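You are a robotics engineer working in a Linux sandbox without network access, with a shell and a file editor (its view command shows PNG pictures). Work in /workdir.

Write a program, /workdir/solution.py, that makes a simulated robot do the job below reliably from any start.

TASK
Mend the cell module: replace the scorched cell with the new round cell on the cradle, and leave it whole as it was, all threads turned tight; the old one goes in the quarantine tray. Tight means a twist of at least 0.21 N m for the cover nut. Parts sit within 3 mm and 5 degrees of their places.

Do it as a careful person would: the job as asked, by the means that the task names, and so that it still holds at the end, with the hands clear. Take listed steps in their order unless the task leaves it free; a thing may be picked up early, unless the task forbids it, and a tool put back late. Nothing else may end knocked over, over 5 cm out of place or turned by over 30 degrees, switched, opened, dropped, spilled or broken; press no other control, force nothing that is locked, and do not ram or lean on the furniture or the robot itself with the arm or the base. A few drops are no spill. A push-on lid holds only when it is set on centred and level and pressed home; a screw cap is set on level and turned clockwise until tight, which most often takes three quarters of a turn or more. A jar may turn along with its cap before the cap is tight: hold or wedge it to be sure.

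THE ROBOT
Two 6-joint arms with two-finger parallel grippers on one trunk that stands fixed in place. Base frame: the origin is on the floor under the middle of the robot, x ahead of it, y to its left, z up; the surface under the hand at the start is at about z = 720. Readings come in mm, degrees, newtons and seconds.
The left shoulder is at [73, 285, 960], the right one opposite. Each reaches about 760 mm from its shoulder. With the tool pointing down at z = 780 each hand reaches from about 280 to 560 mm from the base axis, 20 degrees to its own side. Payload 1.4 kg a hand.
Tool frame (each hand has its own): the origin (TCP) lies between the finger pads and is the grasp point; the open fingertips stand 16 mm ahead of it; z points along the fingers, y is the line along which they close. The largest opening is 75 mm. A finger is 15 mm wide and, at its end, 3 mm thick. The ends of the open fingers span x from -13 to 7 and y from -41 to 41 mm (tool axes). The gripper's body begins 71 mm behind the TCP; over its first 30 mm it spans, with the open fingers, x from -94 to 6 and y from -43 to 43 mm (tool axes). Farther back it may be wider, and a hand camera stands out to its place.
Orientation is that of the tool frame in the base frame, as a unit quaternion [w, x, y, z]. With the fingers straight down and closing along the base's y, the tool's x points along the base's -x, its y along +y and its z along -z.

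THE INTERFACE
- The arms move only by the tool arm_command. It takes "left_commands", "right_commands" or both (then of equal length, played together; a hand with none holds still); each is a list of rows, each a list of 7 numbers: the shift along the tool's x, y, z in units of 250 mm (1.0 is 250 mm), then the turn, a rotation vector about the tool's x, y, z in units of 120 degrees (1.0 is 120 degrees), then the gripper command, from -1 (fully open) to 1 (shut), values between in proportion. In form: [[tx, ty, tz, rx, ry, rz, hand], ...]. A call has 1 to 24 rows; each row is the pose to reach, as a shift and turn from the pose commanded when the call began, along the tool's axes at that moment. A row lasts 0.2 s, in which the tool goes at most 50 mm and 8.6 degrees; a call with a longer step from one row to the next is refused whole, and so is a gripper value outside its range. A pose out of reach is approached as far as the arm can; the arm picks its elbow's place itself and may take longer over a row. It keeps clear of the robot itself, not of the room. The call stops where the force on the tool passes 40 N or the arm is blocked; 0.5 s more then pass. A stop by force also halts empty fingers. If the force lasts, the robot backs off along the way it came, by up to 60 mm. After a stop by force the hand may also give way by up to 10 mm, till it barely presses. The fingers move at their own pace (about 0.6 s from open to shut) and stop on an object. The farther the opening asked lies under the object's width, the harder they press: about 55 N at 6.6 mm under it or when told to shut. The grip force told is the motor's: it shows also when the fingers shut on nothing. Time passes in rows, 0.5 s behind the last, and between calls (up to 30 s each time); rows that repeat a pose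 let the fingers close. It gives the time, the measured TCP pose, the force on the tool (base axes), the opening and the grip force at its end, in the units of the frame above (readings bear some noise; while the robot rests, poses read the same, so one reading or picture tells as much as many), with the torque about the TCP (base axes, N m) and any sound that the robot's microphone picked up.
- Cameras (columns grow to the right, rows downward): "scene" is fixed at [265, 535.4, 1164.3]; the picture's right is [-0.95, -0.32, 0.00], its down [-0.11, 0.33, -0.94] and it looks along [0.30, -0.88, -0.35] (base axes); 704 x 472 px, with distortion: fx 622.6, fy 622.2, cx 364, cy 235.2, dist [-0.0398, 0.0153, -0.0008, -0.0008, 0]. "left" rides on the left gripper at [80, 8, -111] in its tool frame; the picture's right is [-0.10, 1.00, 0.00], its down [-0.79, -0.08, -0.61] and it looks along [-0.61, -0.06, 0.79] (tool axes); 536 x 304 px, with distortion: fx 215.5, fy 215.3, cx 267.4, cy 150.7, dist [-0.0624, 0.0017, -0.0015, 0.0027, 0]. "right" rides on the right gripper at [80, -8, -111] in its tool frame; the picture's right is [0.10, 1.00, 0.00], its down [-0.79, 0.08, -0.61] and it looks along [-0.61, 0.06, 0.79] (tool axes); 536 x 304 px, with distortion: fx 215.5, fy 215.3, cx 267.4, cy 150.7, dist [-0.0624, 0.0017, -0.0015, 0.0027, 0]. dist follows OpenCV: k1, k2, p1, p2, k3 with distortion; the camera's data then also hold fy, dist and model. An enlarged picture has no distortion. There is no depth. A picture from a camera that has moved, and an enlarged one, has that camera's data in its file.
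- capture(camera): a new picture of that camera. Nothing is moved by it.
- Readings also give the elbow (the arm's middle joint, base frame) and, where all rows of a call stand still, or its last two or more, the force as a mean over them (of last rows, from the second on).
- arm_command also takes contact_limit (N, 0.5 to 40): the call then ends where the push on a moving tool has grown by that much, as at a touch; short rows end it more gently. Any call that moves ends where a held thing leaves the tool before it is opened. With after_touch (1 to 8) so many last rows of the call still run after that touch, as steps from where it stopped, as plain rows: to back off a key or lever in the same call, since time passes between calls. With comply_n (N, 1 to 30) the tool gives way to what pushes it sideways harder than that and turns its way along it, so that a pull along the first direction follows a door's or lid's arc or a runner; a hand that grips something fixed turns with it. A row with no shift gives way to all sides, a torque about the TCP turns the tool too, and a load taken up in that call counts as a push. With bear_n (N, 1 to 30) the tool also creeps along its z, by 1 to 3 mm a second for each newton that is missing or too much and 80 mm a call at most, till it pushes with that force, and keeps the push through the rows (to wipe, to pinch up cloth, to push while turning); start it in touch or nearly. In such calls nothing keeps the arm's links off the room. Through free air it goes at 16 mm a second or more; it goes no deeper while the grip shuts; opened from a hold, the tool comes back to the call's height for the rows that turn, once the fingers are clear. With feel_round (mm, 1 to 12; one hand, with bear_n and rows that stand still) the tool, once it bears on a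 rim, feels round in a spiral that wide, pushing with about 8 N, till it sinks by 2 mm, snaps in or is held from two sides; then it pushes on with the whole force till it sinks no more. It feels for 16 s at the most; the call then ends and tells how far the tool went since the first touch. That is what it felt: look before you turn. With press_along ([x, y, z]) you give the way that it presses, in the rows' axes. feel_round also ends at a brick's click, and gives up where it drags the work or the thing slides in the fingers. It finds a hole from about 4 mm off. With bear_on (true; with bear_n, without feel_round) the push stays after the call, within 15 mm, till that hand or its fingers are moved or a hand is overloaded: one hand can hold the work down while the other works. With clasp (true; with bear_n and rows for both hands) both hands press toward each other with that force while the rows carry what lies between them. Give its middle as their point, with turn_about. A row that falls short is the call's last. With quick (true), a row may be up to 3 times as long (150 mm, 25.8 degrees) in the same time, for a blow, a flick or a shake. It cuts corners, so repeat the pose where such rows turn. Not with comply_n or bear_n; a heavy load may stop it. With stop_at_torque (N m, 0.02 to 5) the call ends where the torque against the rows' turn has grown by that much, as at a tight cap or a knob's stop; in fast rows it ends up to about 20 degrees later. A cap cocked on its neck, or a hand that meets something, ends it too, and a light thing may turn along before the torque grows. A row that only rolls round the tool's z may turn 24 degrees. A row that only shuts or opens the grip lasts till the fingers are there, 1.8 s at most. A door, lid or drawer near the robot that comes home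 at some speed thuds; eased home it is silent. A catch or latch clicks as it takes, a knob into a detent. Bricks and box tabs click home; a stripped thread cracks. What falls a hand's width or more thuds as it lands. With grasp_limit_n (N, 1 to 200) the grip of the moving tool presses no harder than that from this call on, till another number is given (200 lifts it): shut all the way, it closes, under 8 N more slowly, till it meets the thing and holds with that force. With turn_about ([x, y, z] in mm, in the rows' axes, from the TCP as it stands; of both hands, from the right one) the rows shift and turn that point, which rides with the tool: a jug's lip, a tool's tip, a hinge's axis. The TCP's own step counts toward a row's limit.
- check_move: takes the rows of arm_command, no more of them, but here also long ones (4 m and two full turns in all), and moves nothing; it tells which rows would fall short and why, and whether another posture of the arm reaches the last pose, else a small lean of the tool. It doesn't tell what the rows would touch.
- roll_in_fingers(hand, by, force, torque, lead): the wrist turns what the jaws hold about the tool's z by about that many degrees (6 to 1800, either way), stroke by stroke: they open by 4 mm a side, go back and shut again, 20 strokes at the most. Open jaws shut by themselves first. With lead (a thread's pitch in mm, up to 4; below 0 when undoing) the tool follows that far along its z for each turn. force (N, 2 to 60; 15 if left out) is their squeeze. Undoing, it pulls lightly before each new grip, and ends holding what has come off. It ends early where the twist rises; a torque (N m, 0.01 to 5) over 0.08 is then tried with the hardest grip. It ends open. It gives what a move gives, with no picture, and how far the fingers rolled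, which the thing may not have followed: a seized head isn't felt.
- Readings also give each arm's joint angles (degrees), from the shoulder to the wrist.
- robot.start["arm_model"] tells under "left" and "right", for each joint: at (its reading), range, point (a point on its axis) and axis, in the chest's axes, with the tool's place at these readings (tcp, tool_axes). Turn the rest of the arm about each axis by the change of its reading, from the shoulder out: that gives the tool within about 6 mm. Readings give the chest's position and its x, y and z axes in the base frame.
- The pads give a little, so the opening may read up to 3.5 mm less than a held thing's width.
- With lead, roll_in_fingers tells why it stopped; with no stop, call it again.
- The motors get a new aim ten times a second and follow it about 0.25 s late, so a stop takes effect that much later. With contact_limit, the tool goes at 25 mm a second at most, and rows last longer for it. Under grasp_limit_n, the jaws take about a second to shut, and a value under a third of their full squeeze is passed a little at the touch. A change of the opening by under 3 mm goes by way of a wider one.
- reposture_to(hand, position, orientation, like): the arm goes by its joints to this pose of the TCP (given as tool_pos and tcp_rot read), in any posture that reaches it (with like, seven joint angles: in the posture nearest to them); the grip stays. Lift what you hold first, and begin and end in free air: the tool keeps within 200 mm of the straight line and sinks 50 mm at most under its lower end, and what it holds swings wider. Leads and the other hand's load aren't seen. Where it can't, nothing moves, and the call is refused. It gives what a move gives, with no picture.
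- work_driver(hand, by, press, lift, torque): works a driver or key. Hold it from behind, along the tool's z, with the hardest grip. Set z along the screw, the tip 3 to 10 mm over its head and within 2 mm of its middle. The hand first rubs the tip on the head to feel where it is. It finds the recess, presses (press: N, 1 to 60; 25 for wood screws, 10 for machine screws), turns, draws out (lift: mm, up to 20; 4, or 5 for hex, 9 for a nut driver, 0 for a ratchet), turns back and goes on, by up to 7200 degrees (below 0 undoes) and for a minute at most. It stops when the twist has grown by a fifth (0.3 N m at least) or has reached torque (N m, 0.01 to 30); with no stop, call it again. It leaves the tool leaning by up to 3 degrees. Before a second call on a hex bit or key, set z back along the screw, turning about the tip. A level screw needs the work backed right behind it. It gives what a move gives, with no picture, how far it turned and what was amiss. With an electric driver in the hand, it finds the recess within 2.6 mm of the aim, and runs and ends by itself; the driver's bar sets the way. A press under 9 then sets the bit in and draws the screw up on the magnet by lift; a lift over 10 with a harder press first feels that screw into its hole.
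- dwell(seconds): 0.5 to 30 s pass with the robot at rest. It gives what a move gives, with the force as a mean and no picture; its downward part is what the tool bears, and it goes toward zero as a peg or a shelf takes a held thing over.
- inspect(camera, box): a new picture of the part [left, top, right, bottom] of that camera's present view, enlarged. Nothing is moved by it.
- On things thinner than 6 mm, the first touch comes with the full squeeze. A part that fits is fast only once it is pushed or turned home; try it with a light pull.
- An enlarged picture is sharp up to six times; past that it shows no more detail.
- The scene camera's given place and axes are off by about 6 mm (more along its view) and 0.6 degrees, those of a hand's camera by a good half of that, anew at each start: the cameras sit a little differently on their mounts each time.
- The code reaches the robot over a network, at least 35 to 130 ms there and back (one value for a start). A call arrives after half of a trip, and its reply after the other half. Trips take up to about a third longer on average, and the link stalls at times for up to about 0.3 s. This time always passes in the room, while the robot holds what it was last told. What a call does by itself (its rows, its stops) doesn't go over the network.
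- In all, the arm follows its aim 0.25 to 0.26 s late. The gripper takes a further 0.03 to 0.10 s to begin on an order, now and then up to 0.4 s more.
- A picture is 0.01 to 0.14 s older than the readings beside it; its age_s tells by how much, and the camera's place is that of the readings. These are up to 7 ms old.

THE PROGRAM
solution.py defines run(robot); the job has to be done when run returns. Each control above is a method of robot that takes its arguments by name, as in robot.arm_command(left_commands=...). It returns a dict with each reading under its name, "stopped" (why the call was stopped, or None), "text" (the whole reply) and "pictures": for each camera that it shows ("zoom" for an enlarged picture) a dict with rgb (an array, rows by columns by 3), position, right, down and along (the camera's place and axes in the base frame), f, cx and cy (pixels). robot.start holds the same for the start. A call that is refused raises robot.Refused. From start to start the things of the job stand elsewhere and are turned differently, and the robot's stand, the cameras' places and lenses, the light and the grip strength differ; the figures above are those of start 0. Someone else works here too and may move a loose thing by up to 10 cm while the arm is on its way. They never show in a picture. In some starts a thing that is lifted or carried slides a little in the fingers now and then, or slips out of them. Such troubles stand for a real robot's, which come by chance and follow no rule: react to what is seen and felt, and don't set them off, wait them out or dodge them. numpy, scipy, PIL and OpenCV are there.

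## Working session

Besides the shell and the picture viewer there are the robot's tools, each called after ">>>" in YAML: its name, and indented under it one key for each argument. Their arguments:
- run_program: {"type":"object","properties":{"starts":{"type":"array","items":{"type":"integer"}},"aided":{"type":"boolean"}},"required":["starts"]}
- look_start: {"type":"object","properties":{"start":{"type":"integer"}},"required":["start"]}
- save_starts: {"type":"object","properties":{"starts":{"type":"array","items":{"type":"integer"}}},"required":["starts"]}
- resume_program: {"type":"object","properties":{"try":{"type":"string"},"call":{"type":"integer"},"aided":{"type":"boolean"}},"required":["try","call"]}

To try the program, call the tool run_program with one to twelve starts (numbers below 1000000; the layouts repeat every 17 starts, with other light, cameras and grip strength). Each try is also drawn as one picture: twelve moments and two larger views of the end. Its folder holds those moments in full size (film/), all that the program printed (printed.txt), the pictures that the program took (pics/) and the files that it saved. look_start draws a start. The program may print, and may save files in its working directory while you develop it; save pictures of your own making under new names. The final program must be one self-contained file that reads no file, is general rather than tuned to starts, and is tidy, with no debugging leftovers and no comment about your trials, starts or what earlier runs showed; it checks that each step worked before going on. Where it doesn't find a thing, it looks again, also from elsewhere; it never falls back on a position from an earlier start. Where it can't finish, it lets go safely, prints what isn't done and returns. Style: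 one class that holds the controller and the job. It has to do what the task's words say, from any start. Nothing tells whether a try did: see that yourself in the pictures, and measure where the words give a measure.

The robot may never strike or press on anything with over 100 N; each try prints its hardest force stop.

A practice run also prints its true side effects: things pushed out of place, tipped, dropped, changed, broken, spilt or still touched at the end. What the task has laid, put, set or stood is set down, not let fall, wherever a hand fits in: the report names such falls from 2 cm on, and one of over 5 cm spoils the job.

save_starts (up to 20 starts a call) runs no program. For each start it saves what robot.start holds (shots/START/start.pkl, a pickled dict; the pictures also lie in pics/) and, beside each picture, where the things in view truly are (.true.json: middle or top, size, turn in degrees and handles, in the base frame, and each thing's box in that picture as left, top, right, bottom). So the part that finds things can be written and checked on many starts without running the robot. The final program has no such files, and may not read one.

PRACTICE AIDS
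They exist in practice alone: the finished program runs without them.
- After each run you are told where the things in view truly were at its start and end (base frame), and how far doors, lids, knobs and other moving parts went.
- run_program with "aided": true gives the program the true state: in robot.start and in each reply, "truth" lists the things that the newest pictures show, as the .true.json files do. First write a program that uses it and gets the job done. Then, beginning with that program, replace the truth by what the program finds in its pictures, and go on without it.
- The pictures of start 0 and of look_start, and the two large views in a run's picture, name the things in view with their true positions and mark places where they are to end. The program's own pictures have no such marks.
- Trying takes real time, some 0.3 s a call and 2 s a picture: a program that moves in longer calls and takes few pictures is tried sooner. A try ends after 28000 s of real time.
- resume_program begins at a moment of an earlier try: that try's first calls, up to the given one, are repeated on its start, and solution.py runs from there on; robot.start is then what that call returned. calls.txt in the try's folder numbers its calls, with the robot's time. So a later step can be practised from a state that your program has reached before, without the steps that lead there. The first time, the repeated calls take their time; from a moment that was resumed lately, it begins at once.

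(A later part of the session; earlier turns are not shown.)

View /workdir/tmp/ov0.png

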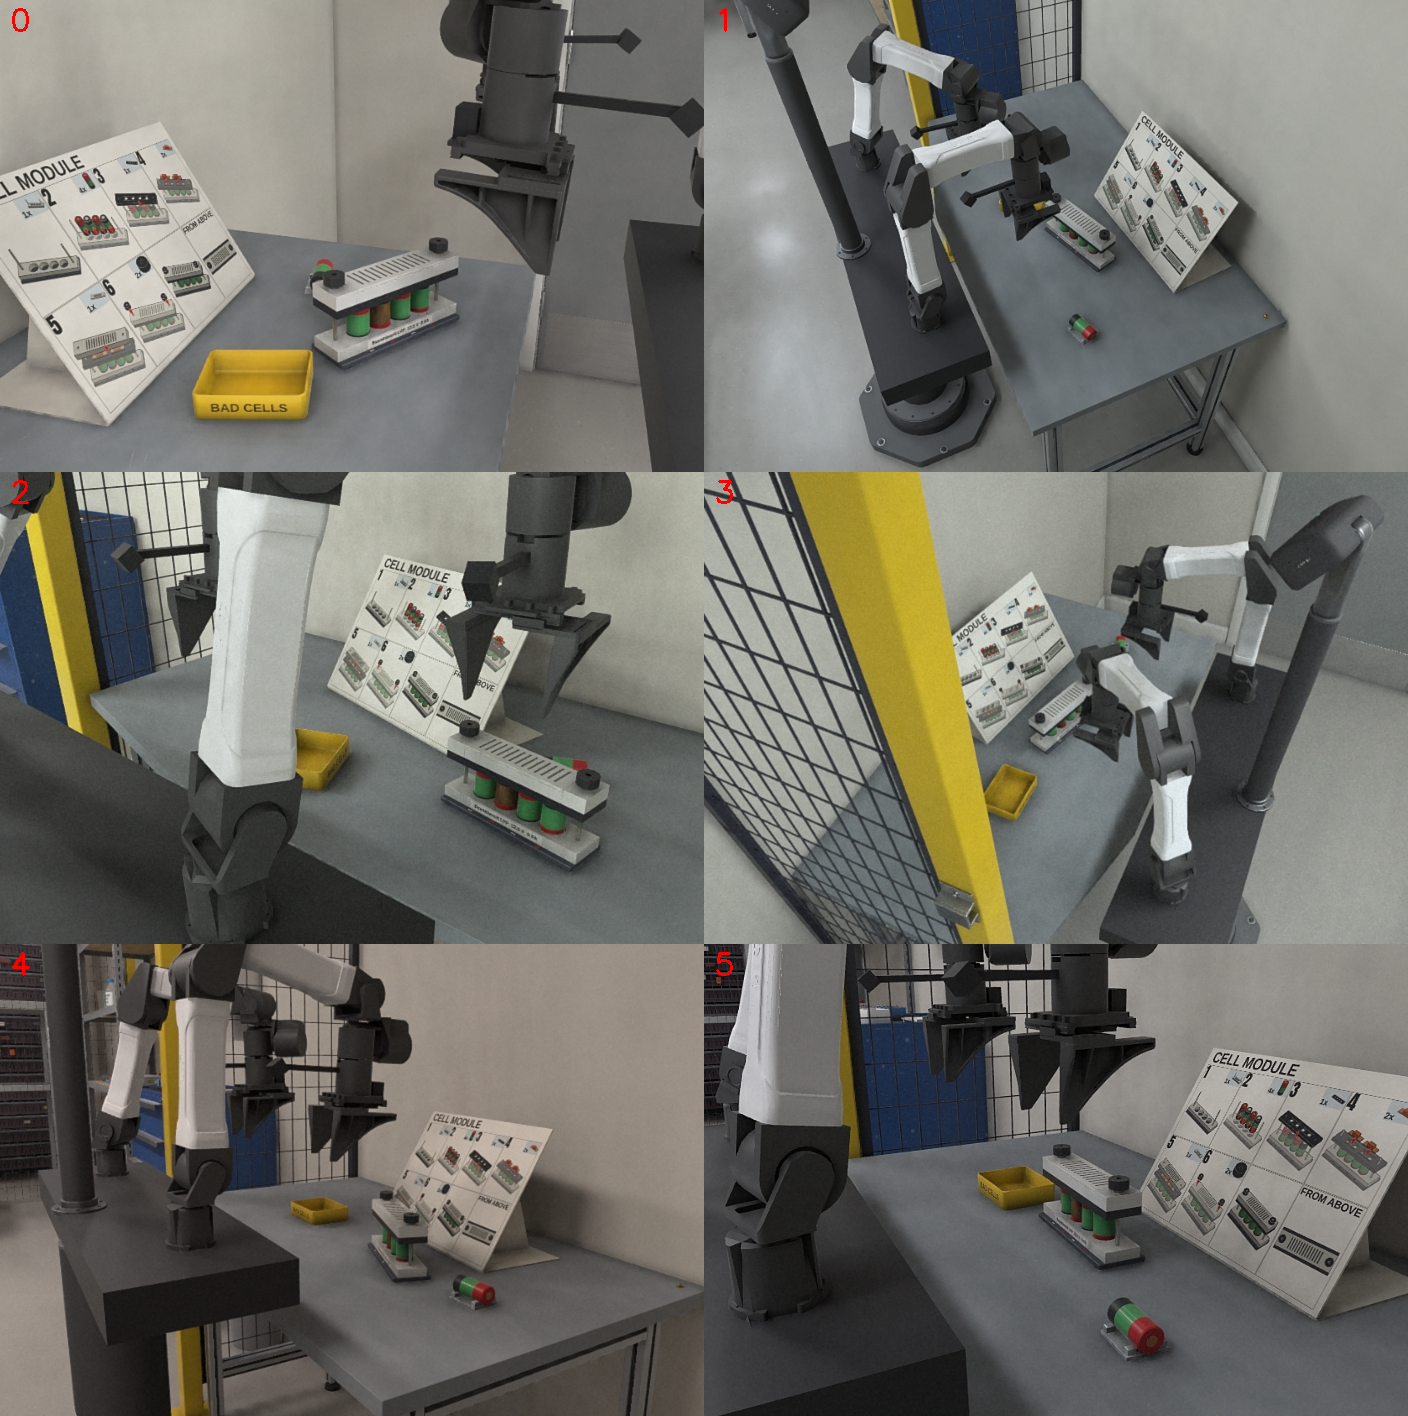

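View /workdir/tmp/ov1.png

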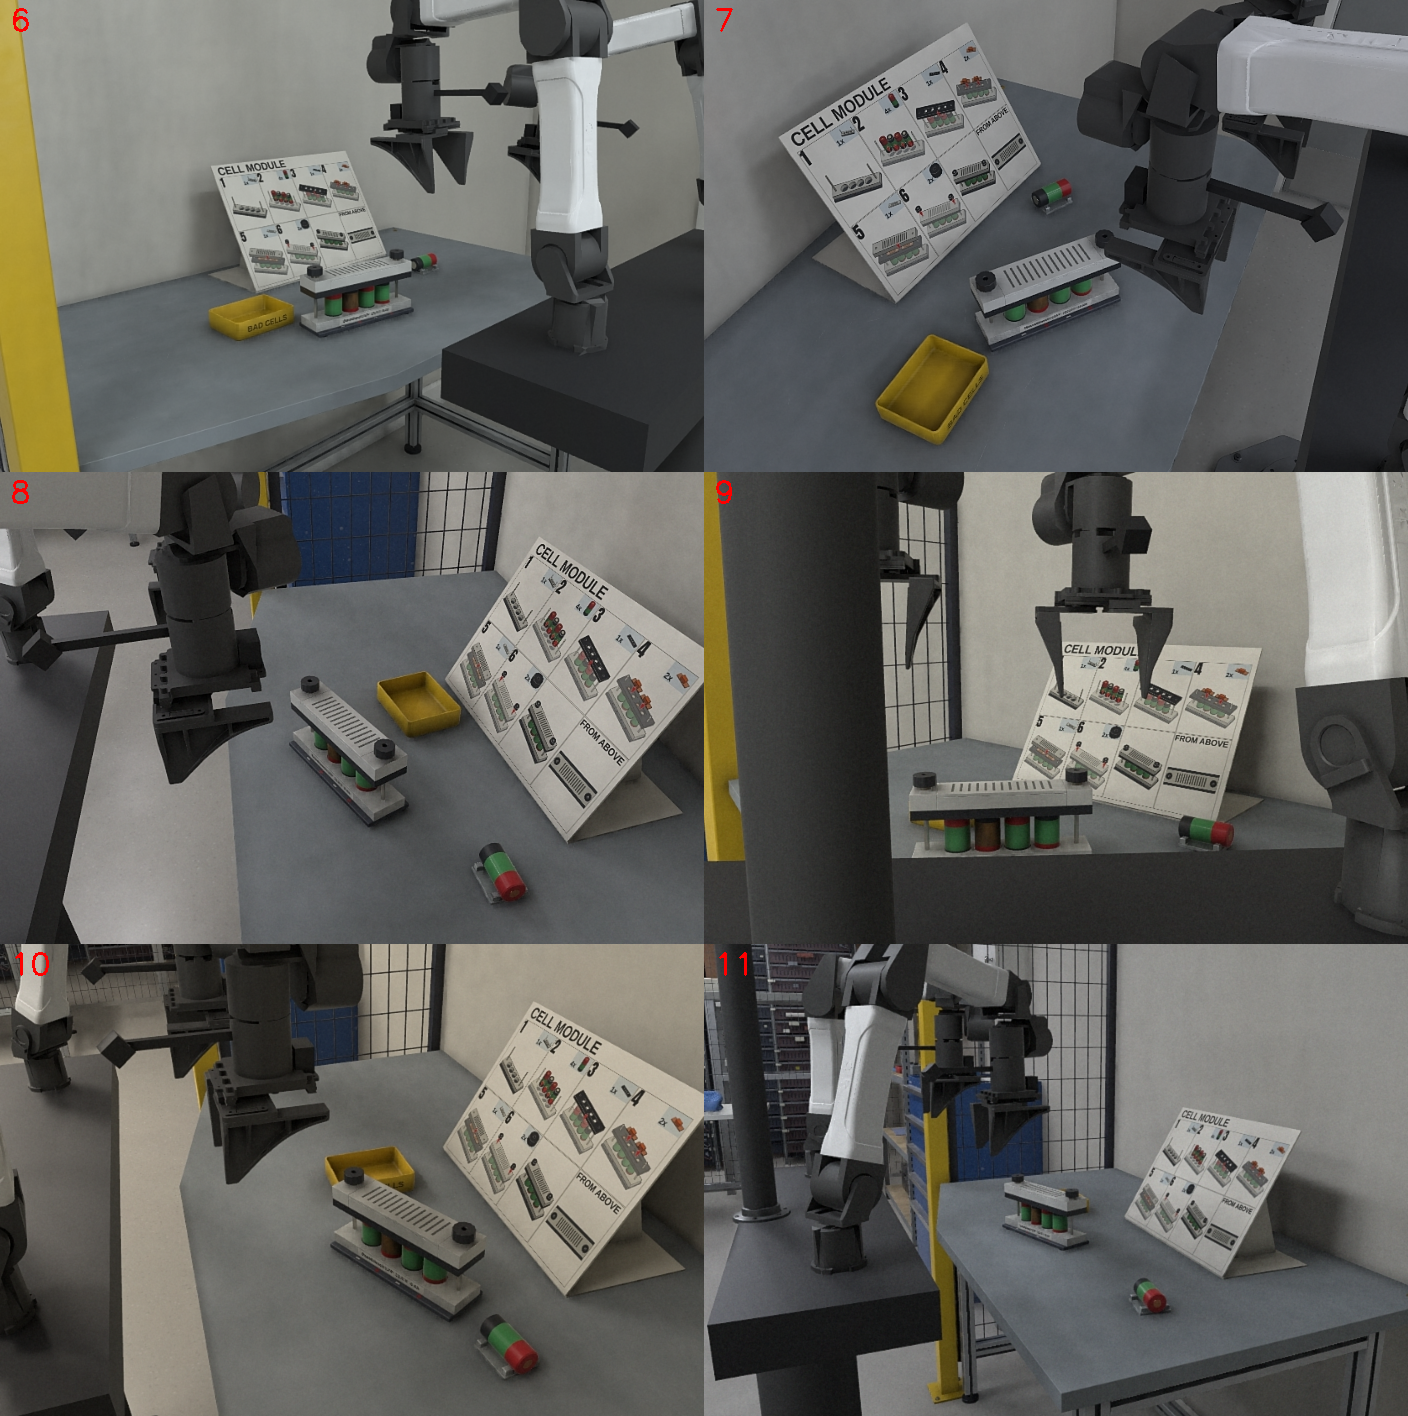

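View /workdir/tmp/ov2.png

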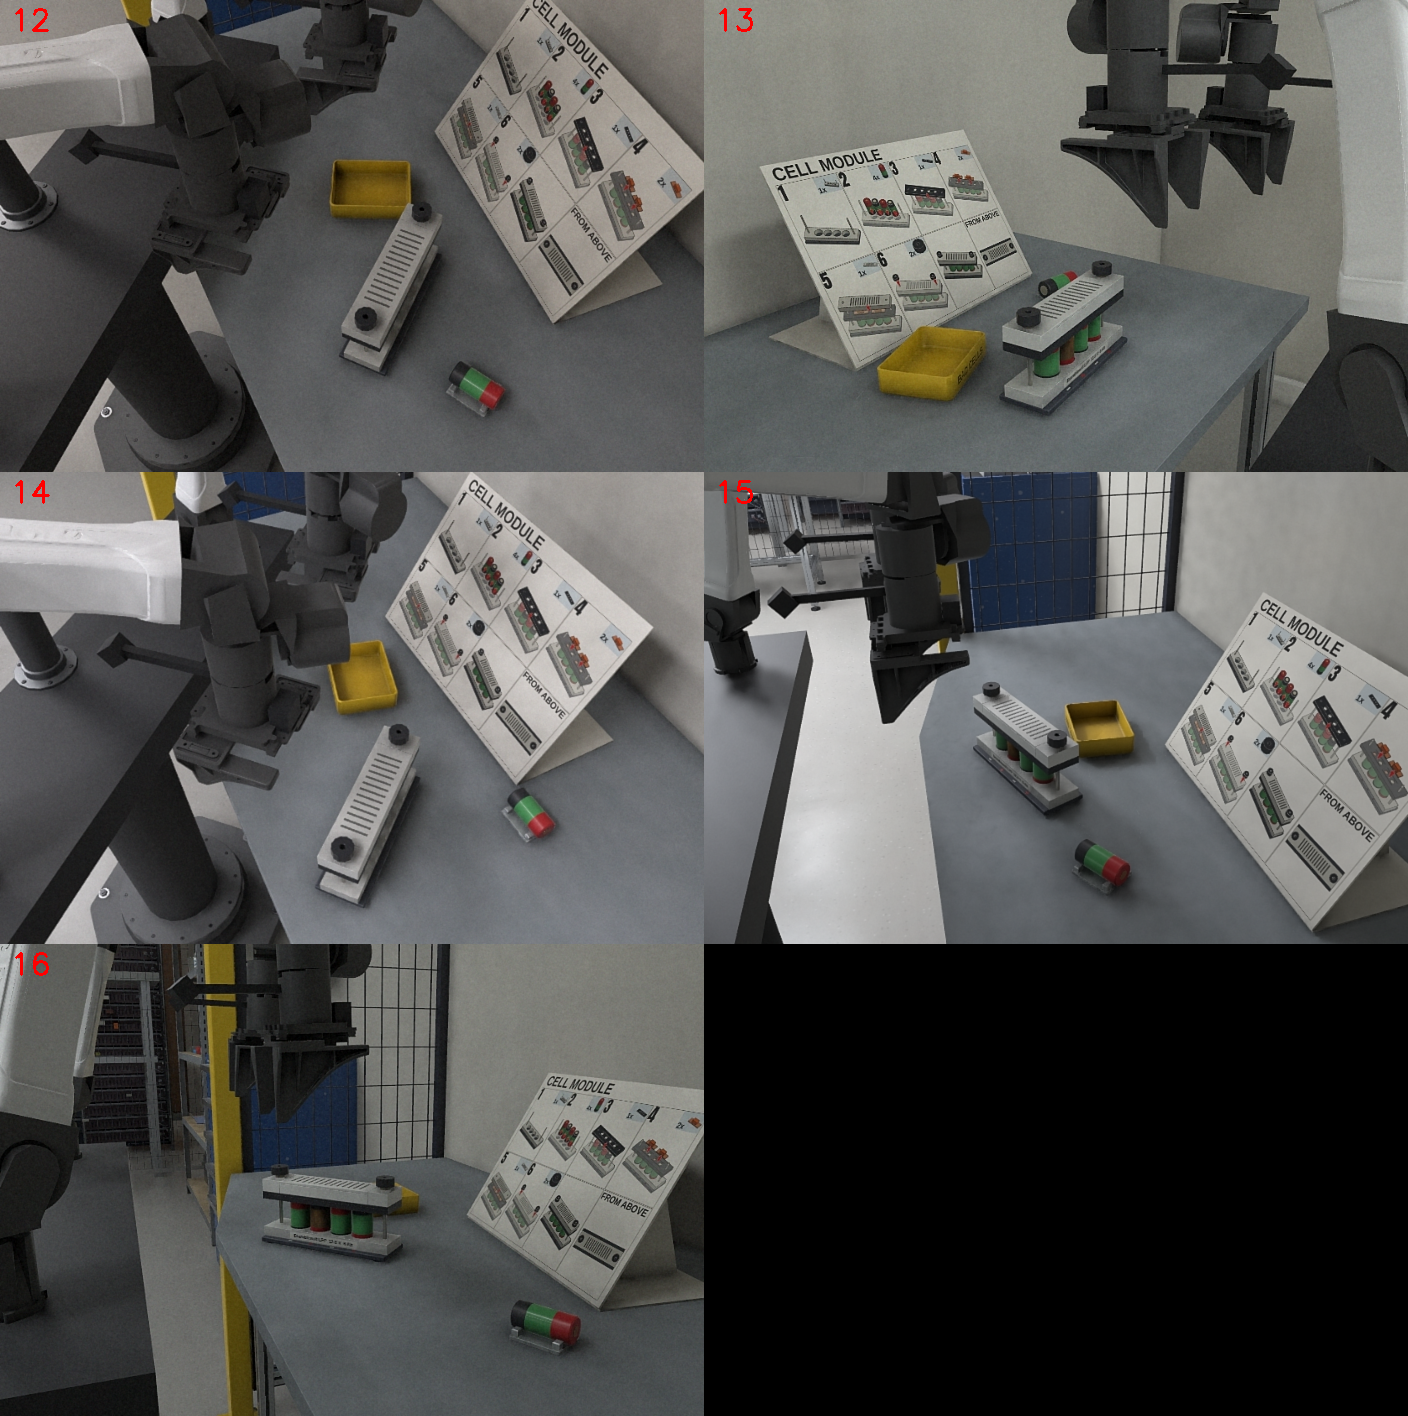

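```bash
cd /workdir; cat > solution.py <<'E'
import numpy as np, cv2
def run(robot):
    print([m for m in dir(robot) if not m.startswith('_')])
    boxes=[[500,110,610,230],[590,115,704,260],[455,195,570,310],[550,220,680,360],[320,190,460,330],[380,340,480,430]]
    for i,b in enumerate(boxes):
        r=robot.inspect(camera='scene',box=b)
        z=r['pictures']['zoom']
        print({k:(v if k!='rgb' else v.shape) for k,v in z.items()})
        print(r['text'])
    print(r.get('truth'))
E
```

```text
(no output)
```

>>> run_program:
  starts: [5]
  aided: true

```text
start 5: the program ran to its end; ended at 0 s after 6 calls; force stops 0; side effects: none; picture: runs/003_start5/film.png
truly, at the start (base frame, mm): module base middle [491.0, -27.0, 776.0], turned -94.0 degrees; round cell middle [495.0, 30.0, 765.0], turned -94.0 degrees; round cell middle [490.0, -45.0, 765.0], turned -94.0 degrees; round cell middle [487.0, -83.0, 765.0], turned -94.0 degrees; round cell middle [393.0, -298.0, 741.0], turned -5.0 degrees; cell comb middle [491.0, -26.0, 798.0], turned -94.0 degrees; module cover middle [491.0, -26.0, 814.0], turned -94.0 degrees; cover nut middle [498.0, 67.0, 833.0], turned -94.0 degrees; cover nut middle [485.0, -120.0, 833.0], turned -94.0 degrees; scorched cell middle [492.0, -8.0, 765.0], turned -94.0 degrees; bin top [475.0, 205.0, 724.0], turned -90.0 degrees; cradle middle [393.0, -298.0, 726.0], turned -95.0 degrees; quarantine tray middle [475.0, 205.0, 737.0], turned -90.0 degrees; leaflet middle [708.0, -162.0, 853.0], turned -94.0 degrees
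truly, at the end (base frame, mm): module base middle [491.0, -27.0, 776.0], turned -94.0 degrees; round cell middle [495.0, 30.0, 765.0], turned -94.0 degrees; round cell middle [490.0, -45.0, 765.0], turned -94.0 degrees; round cell middle [487.0, -83.0, 765.0], turned -94.0 degrees; round cell middle [393.0, -298.0, 741.0], turned -5.0 degrees; cell comb middle [491.0, -26.0, 798.0], turned -94.0 degrees; module cover middle [491.0, -26.0, 814.0], turned -94.0 degrees; cover nut middle [498.0, 67.0, 833.0], turned -94.0 degrees; cover nut middle [485.0, -120.0, 833.0], turned -94.0 degrees; scorched cell middle [492.0, -8.0, 765.0], turned -94.0 degrees; bin top [475.0, 205.0, 724.0], turned -90.0 degrees; cradle middle [393.0, -298.0, 726.0], turned -95.0 degrees; quarantine tray middle [475.0, 205.0, 737.0], turned -90.0 degrees; leaflet middle [708.0, -162.0, 853.0], turned -94.0 degrees
9, -776.2, 1085.4]), 'right': array([ 0.8794, -0.4761,  0.    ]), 'down': array([-0.1404, -0.2594, -0.9555]), 'along': array([ 0.4549,  0.8403, -0.295 ]), 'f': 2100.4, 'cx': 263.8, 'cy': 152.8, 'age_s': 0.023, 'rgb': (474, 704, 3)}
3.37 times; it has an f, cx and cy of its own
{'position': array([  65.9, -776.2, 1085.4]), 'right': array([ 0.8794, -0.4761,  0.    ]), 'down': array([-0.1404, -0.2594, -0.9555]), 'along': array([ 0.4549,  0.8403, -0.295 ]), 'f': 3236.1, 'cx': 7.0, 'cy': -545.9, 'age_s': 0.039, 'rgb': (474, 704, 3)}
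5.20 times; it has an f, cx and cy of its own
[{'name': 'module base', 'centre': [491.0, -27.0, 776.0], 'size': [220.0, 72.0, 112.0], 'yaw': -94.0, 'tilt': 0, 'foot_top_z': [720.0, 832.0]}, {'name': 'round cell', 'centre': [495.0, 30.0, 765.0], 'size': [32.0, 32.0, 70.0], 'yaw': -94.0, 'tilt': 0, 'foot_top_z': [730.0, 800.0]}, {'name': 'round cell', 'centre': [490.0, -45.0, 765.0], 'size': [32.0, 32.0, 70.0], 'yaw': -94.0, 'tilt': 0, 'foot_top_z': [730.0, 800.0]}, {'name': 'round cell', 'centre': [487.0, -83.0, 765.0], 'size': [32.0, 32.0, 70.0], 'yaw': -94.0, 'tilt': 180, 'foot_top_z': [730.0, 800.0]}, {'name': 'round cell', 'centre': [393.0, -298.0, 741.0], 'size': [32.0, 32.0, 70.0], 'yaw': -5.0, 'tilt': 90, 'foot_top_z': [722.0, 760.0]}, {'name': 'cell comb', 'centre': [491.0, -26.0, 798.0], 'size': [220.0, 54.0, 12.0], 'yaw': -94.0, 'tilt': 0, 'foot_top_z': [792.0, 804.0]}, {'name': 'module cover', 'centre': [491.0, -26.0, 814.0], 'size': [220.0, 54.0, 20.0], 'yaw': -94.0, 'tilt': 0, 'foot_top_z': [804.0, 824.0]}, {'name': 'cover nut', 'centre': [498.0, 67.0, 833.0], 'size': [28.0, 27.0, 18.0], 'yaw': -94.0, 'tilt': 0, 'foot_top_z': [824.0, 842.0]}, {'name': 'cover nut', 'centre': [485.0, -120.0, 833.0], 'size': [28.0, 27.0, 18.0], 'yaw': -94.0, 'tilt': 0, 'foot_top_z': [824.0, 842.0]}, {'name': 'scorched cell', 'centre': [492.0, -8.0, 765.0], 'size': [32.0, 32.0, 70.0], 'yaw': -94.0, 'tilt': 180, 'foot_top_z': [730.0, 800.0]}, {'name': 'bin', 'top': [475.0, 205.0, 724.0], 'size': [124.0, 94.0], 'yaw': -90.0}, {'name': 'cradle', 'centre': [393.0, -298.0, 726.0], 'size': [60.0, 52.0, 12.0], 'yaw': -95.0, 'tilt': 0, 'foot_top_z': [720.0, 732.0]}, {'name': 'quarantine tray', 'centre': [475.0, 205.0, 737.0], 'size': [130.0, 100.0, 35.0], 'yaw': -90.0, 'tilt': 0, 'foot_top_z':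 [720.0, 755.0]}, {'name': 'leaflet', 'centre': [708.0, -162.0, 853.0], 'size': [420.0, 193.0, 265.0], 'yaw': -94.0, 'tilt': 0, 'foot_top_z': [720.0, 985.0]}]
```

```bash
cd /workdir; ls -R runs/003_start5 | head -50; head -c 1500 runs/003_start5/printed.txt; cat runs/003_start5/calls.txt; cat > tmp/mont.py <<'E'
import sys, cv2, numpy as np
out=sys.argv[1]; cols=int(sys.argv[2]); fs=sys.argv[3:]
ims=[cv2.imread(f) for f in fs]
h=max(i.shape[0] for i in ims); w=max(i.shape[1] for i in ims)
rows=(len(ims)+cols-1)//cols
M=np.zeros((rows*h,cols*w,3),np.uint8)
for k,i in enumerate(ims):
    i=i.copy(); cv2.putText(i,fs[k].split('/')[-1][:-4],(5,15),0,0.5,(0,0,255),1)
    M[k//cols*h:k//cols*h+i.shape[0],k%cols*w:k%cols*w+i.shape[1]]=i
cv2.imwrite(out,M)
E
python3 tmp/mont.py tmp/m.png 2 runs/003_start5/pics/*zoom.png
```

```text
runs/003_start5:
calls.txt
film
film.png
pics
printed.txt
solution.py

runs/003_start5/film:
00_0s.png
01_0s.png
02_0s.png
03_0s.png
04_0s.png
05_0s.png
06_0s.png
07_0s.png
08_0s.png
09_0s.png
10_0s.png
11_0s.png

runs/003_start5/pics:
000_left.json
000_left.png
000_right.json
000_right.png
000_scene.json
000_scene.png
001_zoom.json
001_zoom.png
002_zoom.json
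002_zoom.png
003_zoom.json
003_zoom.png
004_zoom.json
004_zoom.png
005_zoom.json
005_zoom.png
006_zoom.json
006_zoom.png
['Refused', 'start']
{'position': array([  65.9, -776.2, 1085.4]), 'right': array([ 0.8794, -0.4761,  0.    ]), 'down': array([-0.1404, -0.2594, -0.9555]), 'along': array([ 0.4549,  0.8403, -0.295 ]), 'f': 2436.6, 'cx': -400.2, 'cy': 493.6, 'age_s': 0.032, 'rgb': (474, 704, 3)}
3.91 times; it has an f, cx and cy of its own
{'position': array([  65.9, -776.2, 1085.4]), 'right': array([ 0.8794, -0.4761,  0.    ]), 'down': array([-0.1404, -0.2594, -0.9555]), 'along': array([ 0.4549,  0.8403, -0.295 ]), 'f': 2007.7, 'cx': -491.0, 'cy': 392.1, 'age_s': 0.016, 'rgb': (474, 704, 3)}
3.22 times; it has an f, cx and cy of its own
{'position': array([  65.9, -776.2, 1085.4]), 'right': array([ 0.8794, -0.4761,  0.    ]), 'down': array([-0.1404, -0.2594, -0.9555]), 'along': array([ 0.4549,  0.8403, -0.295 ]), 'f': 2550.2, 'cx': -259.0, 'cy': 165.1, 'age_s': 0.032, 'rgb': (474, 704, 3)}
4.10 times; it has an f, cx and cy of its own
{'position': array([  65.9, -776.2, 1085.4]), 'right': array([ 0.8794, -0.4761,  0.    ]), 'down': array([-0.1404, -0.2594, -0.9555]), 'along': array([ 0.4549,  0.8403, -0.295 ]), 'f': 2079.2, 'cx': -494.2, 'cy': 50.8, 'age_s': 0.039, 'rgb': (474, 704, 3)}
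3.34 times; it has an f, cx and cy of its own
{'position': array([  65.9, -776.2, 1085.4]), 'right': array([ 0.8794, -0.4761,  0.    ]), 'down': array([-0.1404, -0.2594, -0.9555]), 'along': array([ 0.4549,  0.8403, -0.295 ]), 'f': 2100.4, 'cx': 263.8, 'cy': 152.8, 'age_s': 0.023, 'rgb': (474, 704, 3)}
3.37 ti1 0.0 s inspect
2 0.1 s inspect
3 0.1 s inspect
4 0.2 s inspect
5 0.2 s inspect
6 0.3 s inspect
```

View /workdir/tmp/m.png

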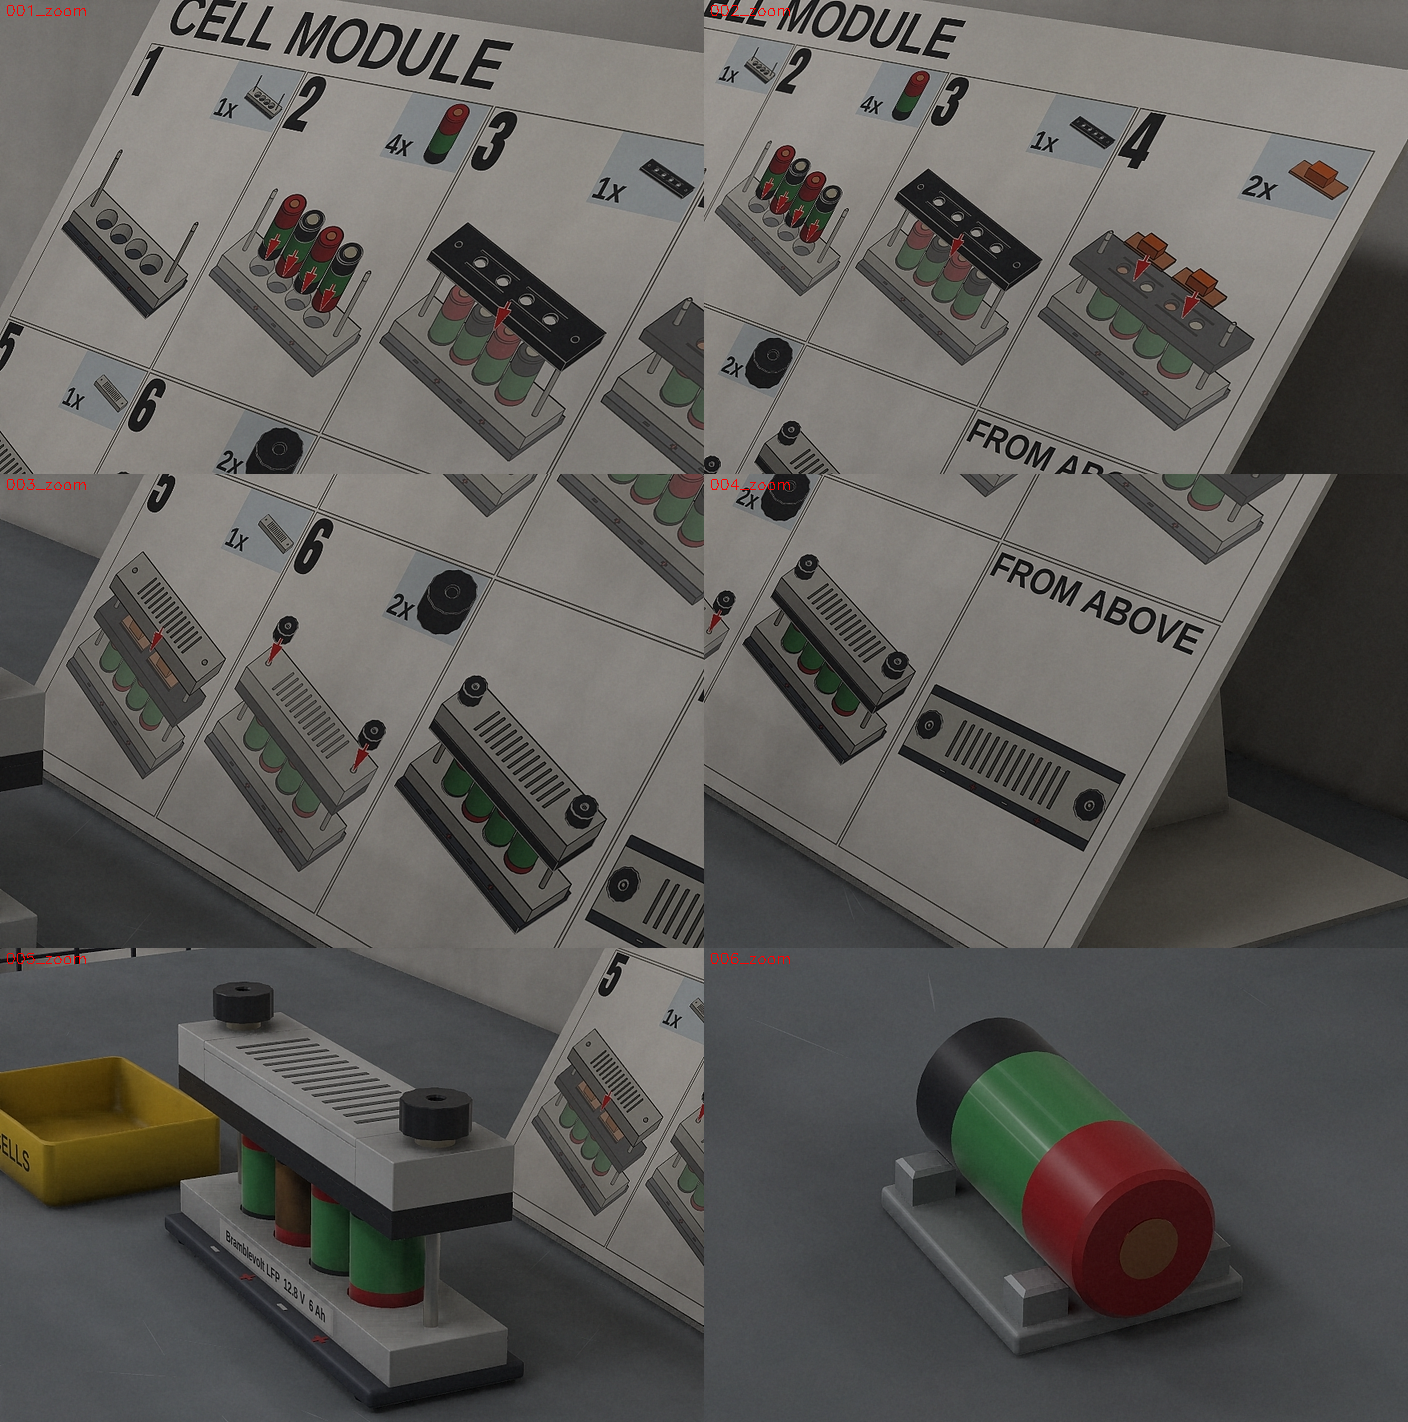

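```bash
cd /workdir
cat > tmp/kin.py <<'E'
import pickle, numpy as np
from scipy.spatial.transform import Rotation as Ro
np.set_printoptions(precision=2,suppress=True,linewidth=150)
for st in (0,7):
  s=pickle.load(open(f'shots/{st}/start.pkl','rb'))
  for h in ('left','right'):
    m=s['arm_model'][h]
    at=np.array(m['at']);P=np.array(m['point']);A=np.array(m['axis'])
    def fk(q):
        T=np.eye(4); out=[]
        for i in range(7):
            if np.linalg.norm(A[i])<.5: continue
            out.append((T[:3,:3]@P[i]+T[:3,3],T[:3,:3]@A[i]))
            R=Ro.from_rotvec(A[i]/np.linalg.norm(A[i])*np.radians(q[i]-at[i])).as_matrix()
            M=np.eye(4);M[:3,:3]=R;M[:3,3]=P[i]-R@P[i];T=T@M
        return T[:3,:3]@m['tcp']+T[:3,3],T[:3,:3]@np.array(m['tool_axes']).T,out
    p,R,o=fk([0,0,0,90,90,90,0])
    print(h,p,'\n',R)
    for a in o: print(a)
E
python3 tmp/kin.py
```

```text
left [280.96 299.96  83.71] 
 [[-1.  0. -0.]
 [ 0.  1.  0.]
 [ 0.  0. -1.]]
(array([ 60. , 300. , -40.9]), array([ 0.,  0., -1.]))
(array([ 79.96, 299.99,   0.  ]), array([0., 1., 0.]))
(array([ 79.99, 300.  , 264.06]), array([ 0.,  1., -0.]))
(array([324.95, 300.  , 323.99]), array([ 0.,  1., -0.]))
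(array([364.47, 299.98, 250.01]), array([ 1., -0., -0.]))
(array([324.97, 299.98, 214.68]), array([ 0., -0.,  1.]))
right [ 281.04 -299.98   83.77] 
 [[-1. -0.  0.]
 [-0.  1. -0.]
 [-0.  0. -1.]]
(array([  60. , -300. ,  -40.9]), array([0., 0., 1.]))
(array([  79.96, -300.01,    0.  ]), array([-0.,  1.,  0.]))
(array([  80.02, -299.93,  264.04]), array([-0.,  1., -0.]))
(array([ 325.02, -300.02,  324.01]), array([-0.,  1., -0.]))
(array([ 364.47, -300.05,  250.01]), array([-1., -0., -0.]))
(array([ 325.04, -299.99,  214.7 ]), array([ 0., -0., -1.]))
left [280.97 299.95  83.75] 
 [[-1.  0.  0.]
 [ 0.  1. -0.]
 [-0. -0. -1.]]
(array([ 60. , 300. , -40.9]), array([ 0.,  0., -1.]))
(array([ 80.  , 300.02,  -0.  ]), array([0., 1., 0.]))
(array([ 80.01, 300.02, 263.99]), array([0., 1., 0.]))
(array([324.95, 300.  , 324.04]), array([0., 1., 0.]))
(array([364.51, 300.02, 250.06]), array([ 1., -0.,  0.]))
(array([325.03, 299.95, 214.74]), array([-0.,  0.,  1.]))
right [ 280.96 -300.     83.7 ] 
 [[-1. -0.  0.]
 [-0.  1. -0.]
 [-0.  0. -1.]]
(array([  60. , -300. ,  -40.9]), array([0., 0., 1.]))
(array([  80.01, -300.02,    0.  ]), array([0., 1., 0.]))
(array([  80.01, -299.93,  263.98]), array([0., 1., 0.]))
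(array([ 324.96, -299.98,  324.03]), array([ 0.,  1., -0.]))
(array([ 364.46, -300.03,  250.03]), array([-1.,  0., -0.]))
(array([ 324.97, -300.  ,  214.72]), array([ 0., -0., -1.]))
```

```bash
cd /workdir; cat > tmp/ik.py <<'E'
import numpy as np, json
from scipy.spatial.transform import Rotation as Ro
LO=np.array([-148,-88,2,-88,2,-118.]);HI=np.array([173,118,175,88,178,118.])
L1=264.;L2=np.hypot(245,60);B=np.degrees(np.arctan2(60,245))
def ik(h,p,R):
    s=1 if h=='left' else -1
    C=p-166.3*R[:,2]-44*R[:,0]-np.array([60,300*s,960])
    a=np.arctan2(C[1],C[0]); er=np.array([np.cos(a),np.sin(a),0]); et=np.array([-er[1],er[0],0])
    z=R[:,2]; pitch=np.arctan2(z@er,-z[2])
    u=np.sin(pitch)*er-np.cos(pitch)*np.array([0,0,1.])
    W=C-74*u; r=W@er-20; hh=W[2]; d=np.hypot(r,hh)
    if d>L1+L2: return None,L1+L2-d
    bend=np.arccos((d*d-L1*L1-L2*L2)/(2*L1*L2))
    q2=np.arctan2(r,hh)-np.arctan2(L2*np.sin(bend),L1+L2*np.cos(bend))
    q2=np.degrees(q2);q3=np.degrees(bend)+B
    q4=180-np.degrees(pitch)-q2-q3
    side=np.degrees(np.arcsin(z@et))
    ax=np.cross(et,u)   # joint-5 axis, inward
    x=R[:,0]
    roll=np.degrees(np.arctan2(np.cross(ax,x)@z,ax@x))
    return np.array([-s*np.degrees(a),q2,q3,q4,90+s*side,-s*roll]),L1+L2-d
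def down(yaw,lean=0,side=0):
    R0=np.diag([-1.,1,-1])
    return Ro.from_euler('z',yaw,degrees=True).as_matrix()@Ro.from_euler('y',-lean,degrees=True).as_matrix()@Ro.from_euler('x',side,degrees=True).as_matrix()@R0
def truth(i):
    T={}
    for c in ['scene','left','right']:
        for t in json.load(open(f'/workdir/shots/{i}/pics/000_{c}.true.json'))['things']:
            T[(t['name'],tuple(t.get('centre',t.get('top'))))]=t
    return list(T.values())
if __name__=='__main__':
    import pickle
    np.set_printoptions(precision=1,suppress=True,linewidth=150)
    for i in (0,1):
      s=pickle.load(open(f'/workdir/shots/{i}/start.pkl','rb'))
      for h in('left','right'):
        q=s[h+'_tcp_rot'];print(ik(h,np.array(s[h+'_tool_pos']),Ro.from_quat(q[1:]+q[:1]).as_matrix()),s[h+'_joint angles'])
    for i in range(17):
        T=truth(i);o=f'{i:2d} '
        for n in('cover nut','module cover','scorched cell','quarantine tray','round cell'):
            for t in T:
                if t['name']==n and (n!='round cell' or t['tilt']==90):
                    c=t['centre'];o+=f" {n[:8]} L{np.hypot(c[0]-60,c[1]-300):.0f} R{np.hypot(c[0]-60,c[1]+300):.0f}"
                    if n=='module cover':
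                        o+=f" relyaw L{(t['yaw']+90-np.degrees(np.arctan2(c[1]-300,c[0]-60))):.0f} R{(t['yaw']+90-np.degrees(np.arctan2(c[1]+300,c[0]-60))):.0f}"
                    if n=='round cell':
                        o+=f" relyaw R{(t['yaw']-np.degrees(np.arctan2(c[1]+300,c[0]-60))):.0f}"
        print(o)
    for z in (833,790,740):
      for lean in (0,10,20,30,45,60,90):
        print(z,lean,[max([r for r in range(300,800,2) if ik('right',np.array([60+r,-300,z]),down(0,lean)@Ro.from_euler('z',roll,degrees=True).as_matrix())[0] is not None]) for roll in (0,45,90,115)])
E
python3 tmp/ik.py
```

```text
(array([47.8, 24. , 76.3, 79.1, 90.4, 47.1]), np.float64(75.05009550932641)) [47.8, 24.0, 0.0, 76.4, 79.1, 90.5, 47.1]
(array([-7.2,  1. , 99. , 79.7, 89.4, -8.3]), np.float64(136.18664543328583)) [-7.2, 1.0, 0.0, 99.0, 79.7, 89.4, -8.2]
(array([43.9, 16.3, 87. , 76.2, 90.3, 43.3]), np.float64(101.80568701070905)) [43.9, 16.3, 0.0, 87.0, 76.2, 90.4, 43.3]
(array([ 8.4,  4.1, 88.4, 87.2, 89.5,  8.1]), np.float64(105.69783744977917)) [8.4, 4.0, 0.0, 88.5, 87.1, 89.5, 8.2]
 0  cover nu L643 R498 cover nu L700 R369 module c L665 R428 relyaw L18 R-44 scorched L659 R441 quaranti L621 R598 round ce L852 R572 relyaw R19
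 1  cover nu L554 R513 cover nu L716 R505 module c L634 R500 relyaw L60 R-2 scorched L617 R501 quaranti L440 R560 round ce L776 R362 relyaw R32
 2  cover nu L730 R478 cover nu L861 R462 module c L792 R460 relyaw L44 R-5 scorched L780 R463 quaranti L504 R493 round ce L893 R617 relyaw R27
 3  cover nu L567 R536 cover nu L649 R416 module c L602 R470 relyaw L26 R-41 scorched L594 R482 quaranti L487 R651 round ce L864 R434 relyaw R43
 4  cover nu L610 R511 cover nu L696 R404 module c L648 R451 relyaw L28 R-35 scorched L639 R462 quaranti L475 R686 round ce L829 R445 relyaw R16
 5  cover nu L496 R571 cover nu L598 R462 module c L540 R511 relyaw L33 R-36 scorched L531 R521 quaranti L426 R654 round ce L684 R333 relyaw R-5
 6  cover nu L508 R776 cover nu L518 R625 module c L504 R699 relyaw L3 R-54 scorched L504 R714 round ce L755 R635 relyaw R-15
 7  cover nu L554 R762 cover nu L487 R577 module c L512 R669 relyaw L-21 R-81 scorched L520 R688 quaranti L568 R865 round ce L715 R642 relyaw R-49
 8  cover nu L444 R623 cover nu L585 R571 module c L510 R590 relyaw L49 R-16 scorched L497 R595 round ce L768 R625 relyaw R-9
 9  cover nu L485 R541 cover nu L612 R456 module c L544 R491 relyaw L43 R-27 scorched L531 R500 round ce L783 R475 relyaw R-35
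10  cover nu L602 R450 cover nu L783 R502 module c L692 R467 relyaw L74 R16 scorched L674 R463 quaranti L568 R587 round ce L871 R529 relyaw R19
11  cover nu L426 R650 cover nu L546 R570 module c L481 R604 relyaw L40 R-26 scorched L468 R612 round ce L764 R465 relyaw R-10
12  cover nu L446 R630 cover nu L512 R487 module c L471 R555 relyaw L21 R-50 scorched L465 R570 quaranti L322 R648 round ce L642 R618 relyaw R44
13  cover nu L443 R619 cover nu L549 R514 module c L491 R561 relyaw L35 R-34 scorched L480 R572 quaranti L583 R739 round ce L736 R615 relyaw R-23
14  cover nu L471 R549 cover nu L577 R434 module c L519 R485 relyaw L35 R-38 scorched L508 R497 quaranti L302 R614 round ce L656 R712 relyaw R17
15  cover nu L442 R601 cover nu L585 R544 module c L510 R565 relyaw L49 R-18 scorched L495 R571 quaranti L618 R730 round ce L701 R504 relyaw R20
16  cover nu L350 R593 cover nu L523 R579 module c L435 R579 relyaw L66 R-5 scorched L418 R580 quaranti L565 R828 round ce L766 R517 relyaw R24
833 0 [478, 490, 520, 540]
833 10 [520, 532, 564, 582]
833 20 [564, 576, 606, 626]
833 30 [606, 618, 648, 666]
833 45 [668, 678, 702, 716]
833 60 [720, 726, 742, 750]
833 90 [768, 766, 758, 754]
790 0 [486, 498, 528, 548]
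790 10 [528, 540, 570, 590]
790 20 [572, 582, 612, 632]
790 30 [614, 624, 652, 670]
790 45 [674, 682, 704, 716]
790 60 [722, 726, 740, 748]
790 90 [760, 756, 746, 738]
740 0 [490, 502, 534, 552]
740 10 [534, 544, 574, 594]
740 20 [576, 588, 616, 634]
740 30 [618, 628, 654, 670]
740 45 [674, 682, 702, 714]
740 60 [718, 722, 732, 738]
740 90 [744, 738, 724, 716]
```

```bash
cd /workdir; cat > tmp/lib0.py <<'E'
import numpy as np, cv2, pickle, time
from scipy.spatial.transform import Rotation as Ro
np.set_printoptions(precision=1,suppress=True,linewidth=170)
def down(yaw,lean=0,side=0):
    R0=np.diag([-1.,1,-1])
    return Ro.from_euler('z',yaw,degrees=True).as_matrix()@Ro.from_euler('y',-lean,degrees=True).as_matrix()@Ro.from_euler('x',side,degrees=True).as_matrix()@R0
class B:
    def __init__(s,robot):
        s.robot=robot; s.r=robot.start; s.g={h:1-2*s.r[h+'_finger_gap']/75 if s.r[h+'_gripper_force']<3 else 1 for h in('left','right')}; s.log=[]; s.T=robot.start.get('truth')
        for h in s.g: s.g[h]=float(np.clip(s.g[h],-1,1))
    def call(s,n,**k):
        r=getattr(s.robot,n)(**k)
        if 'left_tool_pos' in r: s.r=r
        if r.get('truth'): s.T=r['truth']
        s.log.append((n,k,r)); return r
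    def pose(s,h):
        q=list(s.r[h+'_tcp_rot']); return np.array(s.r[h+'_tool_pos'],float),Ro.from_quat(q[1:]+q[:1]).as_matrix()
    def rel(s,h,d,rv=(0,0,0),g=None,step=35,ang=7,hold=0,**k):
        p,R=s.pose(h); d=R.T@np.array(d,float); rv=R.T@np.array(rv,float)
        if g is not None: s.g[h]=g
        n=int(max(1,np.ceil(np.linalg.norm(d)/step),np.ceil(np.linalg.norm(rv)/ang)))
        if n+hold>24:
            print('too long',n); n=24-hold
        rows=[[*(d*i/n/250),*(rv*i/n/120),s.g[h]] for i in list(range(1,n+1))+[n]*hold]
        return s.call('arm_command',**{h+'_commands':[[float(x) for x in r] for r in rows]},**k)
    def err(s,h,P,Q):
        p,R=s.pose(h); return np.array(P)-p,np.degrees(Ro.from_matrix(Q@R.T).as_rotvec())
    def go(s,h,P,Q,it=3,g=None,v=True,**k):
        for i in range(it):
            d,rv=s.err(h,P,Q)
            r=s.rel(h,d,rv,g,**k); d,rv=s.err(h,P,Q)
            if v: print(' go',i,'err',d,rv,'F',r[h+'_wrist_force'],r[h+'_moment'],r['stopped'],r['time_s'])
            if np.linalg.norm(d)<1 and np.linalg.norm(rv)<.5 or r['stopped']: break
        return r
    def show(s,h,t=''):
        r=s.r; print(t,r['time_s'],r[h+'_tool_pos'],r[h+'_tcp_rot'],'F',r[h+'_wrist_force'],r[h+'_moment'],'gap',r[h+'_finger_gap'],r[h+'_gripper_force'],r['stopped'])
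    def tr(s,*names):
        for t in s.T:
            if any(n in t['name'] for n in names): print('   ',t['name'],t.get('centre'),t.get('yaw'),t.get('tilt'))
    def save(s,n='log.pkl'): pickle.dump(s.log,open(n,'wb'))
E
cat > tmp/e.py <<'E'
def run(robot):
    b=B(robot); h='right'
    t0=time.time()
    nut=np.array([501,-439,836.])
    r=b.go(h,nut+[-60,0,120],down(-10,10),it=4); print(r['text']); print(r['pictures'].keys(),time.time()-t0)
    b.call('capture',camera=h); b.call('capture',camera='scene')
    r=b.go(h,nut+[0,0,50],down(-10,10),it=4)
    b.call('capture',camera=h); b.call('inspect',camera=h,box=[178,100,358,202]); b.call('inspect',camera='scene',box=[500,200,680,320])
    for d in ([1,0,0],[1,0,0],[1,0,0],[1,0,0],[-1,0,0],[-1,0,0],[-1,0,0],[-1,0,0],[-1,0,0],[-1,0,0],[0,2,0],[0,2,0],[0,2,0],[0,-2,0],[0,-2,0],[0,-2,0],[0,-2,0],[0,0,2],[0,0,2],[0,0,2],[0,0,2],[0,0,-2],[0,0,-2],[0,0,-2],[0,0,-2],[0,0,-2],[0,0,-2]):
        b.rel(h,d); b.show(h,str(d))
    print(time.time()-t0)
    b.save()
E
cat tmp/lib0.py tmp/e.py > solution.py
```

```text
(no output)
```

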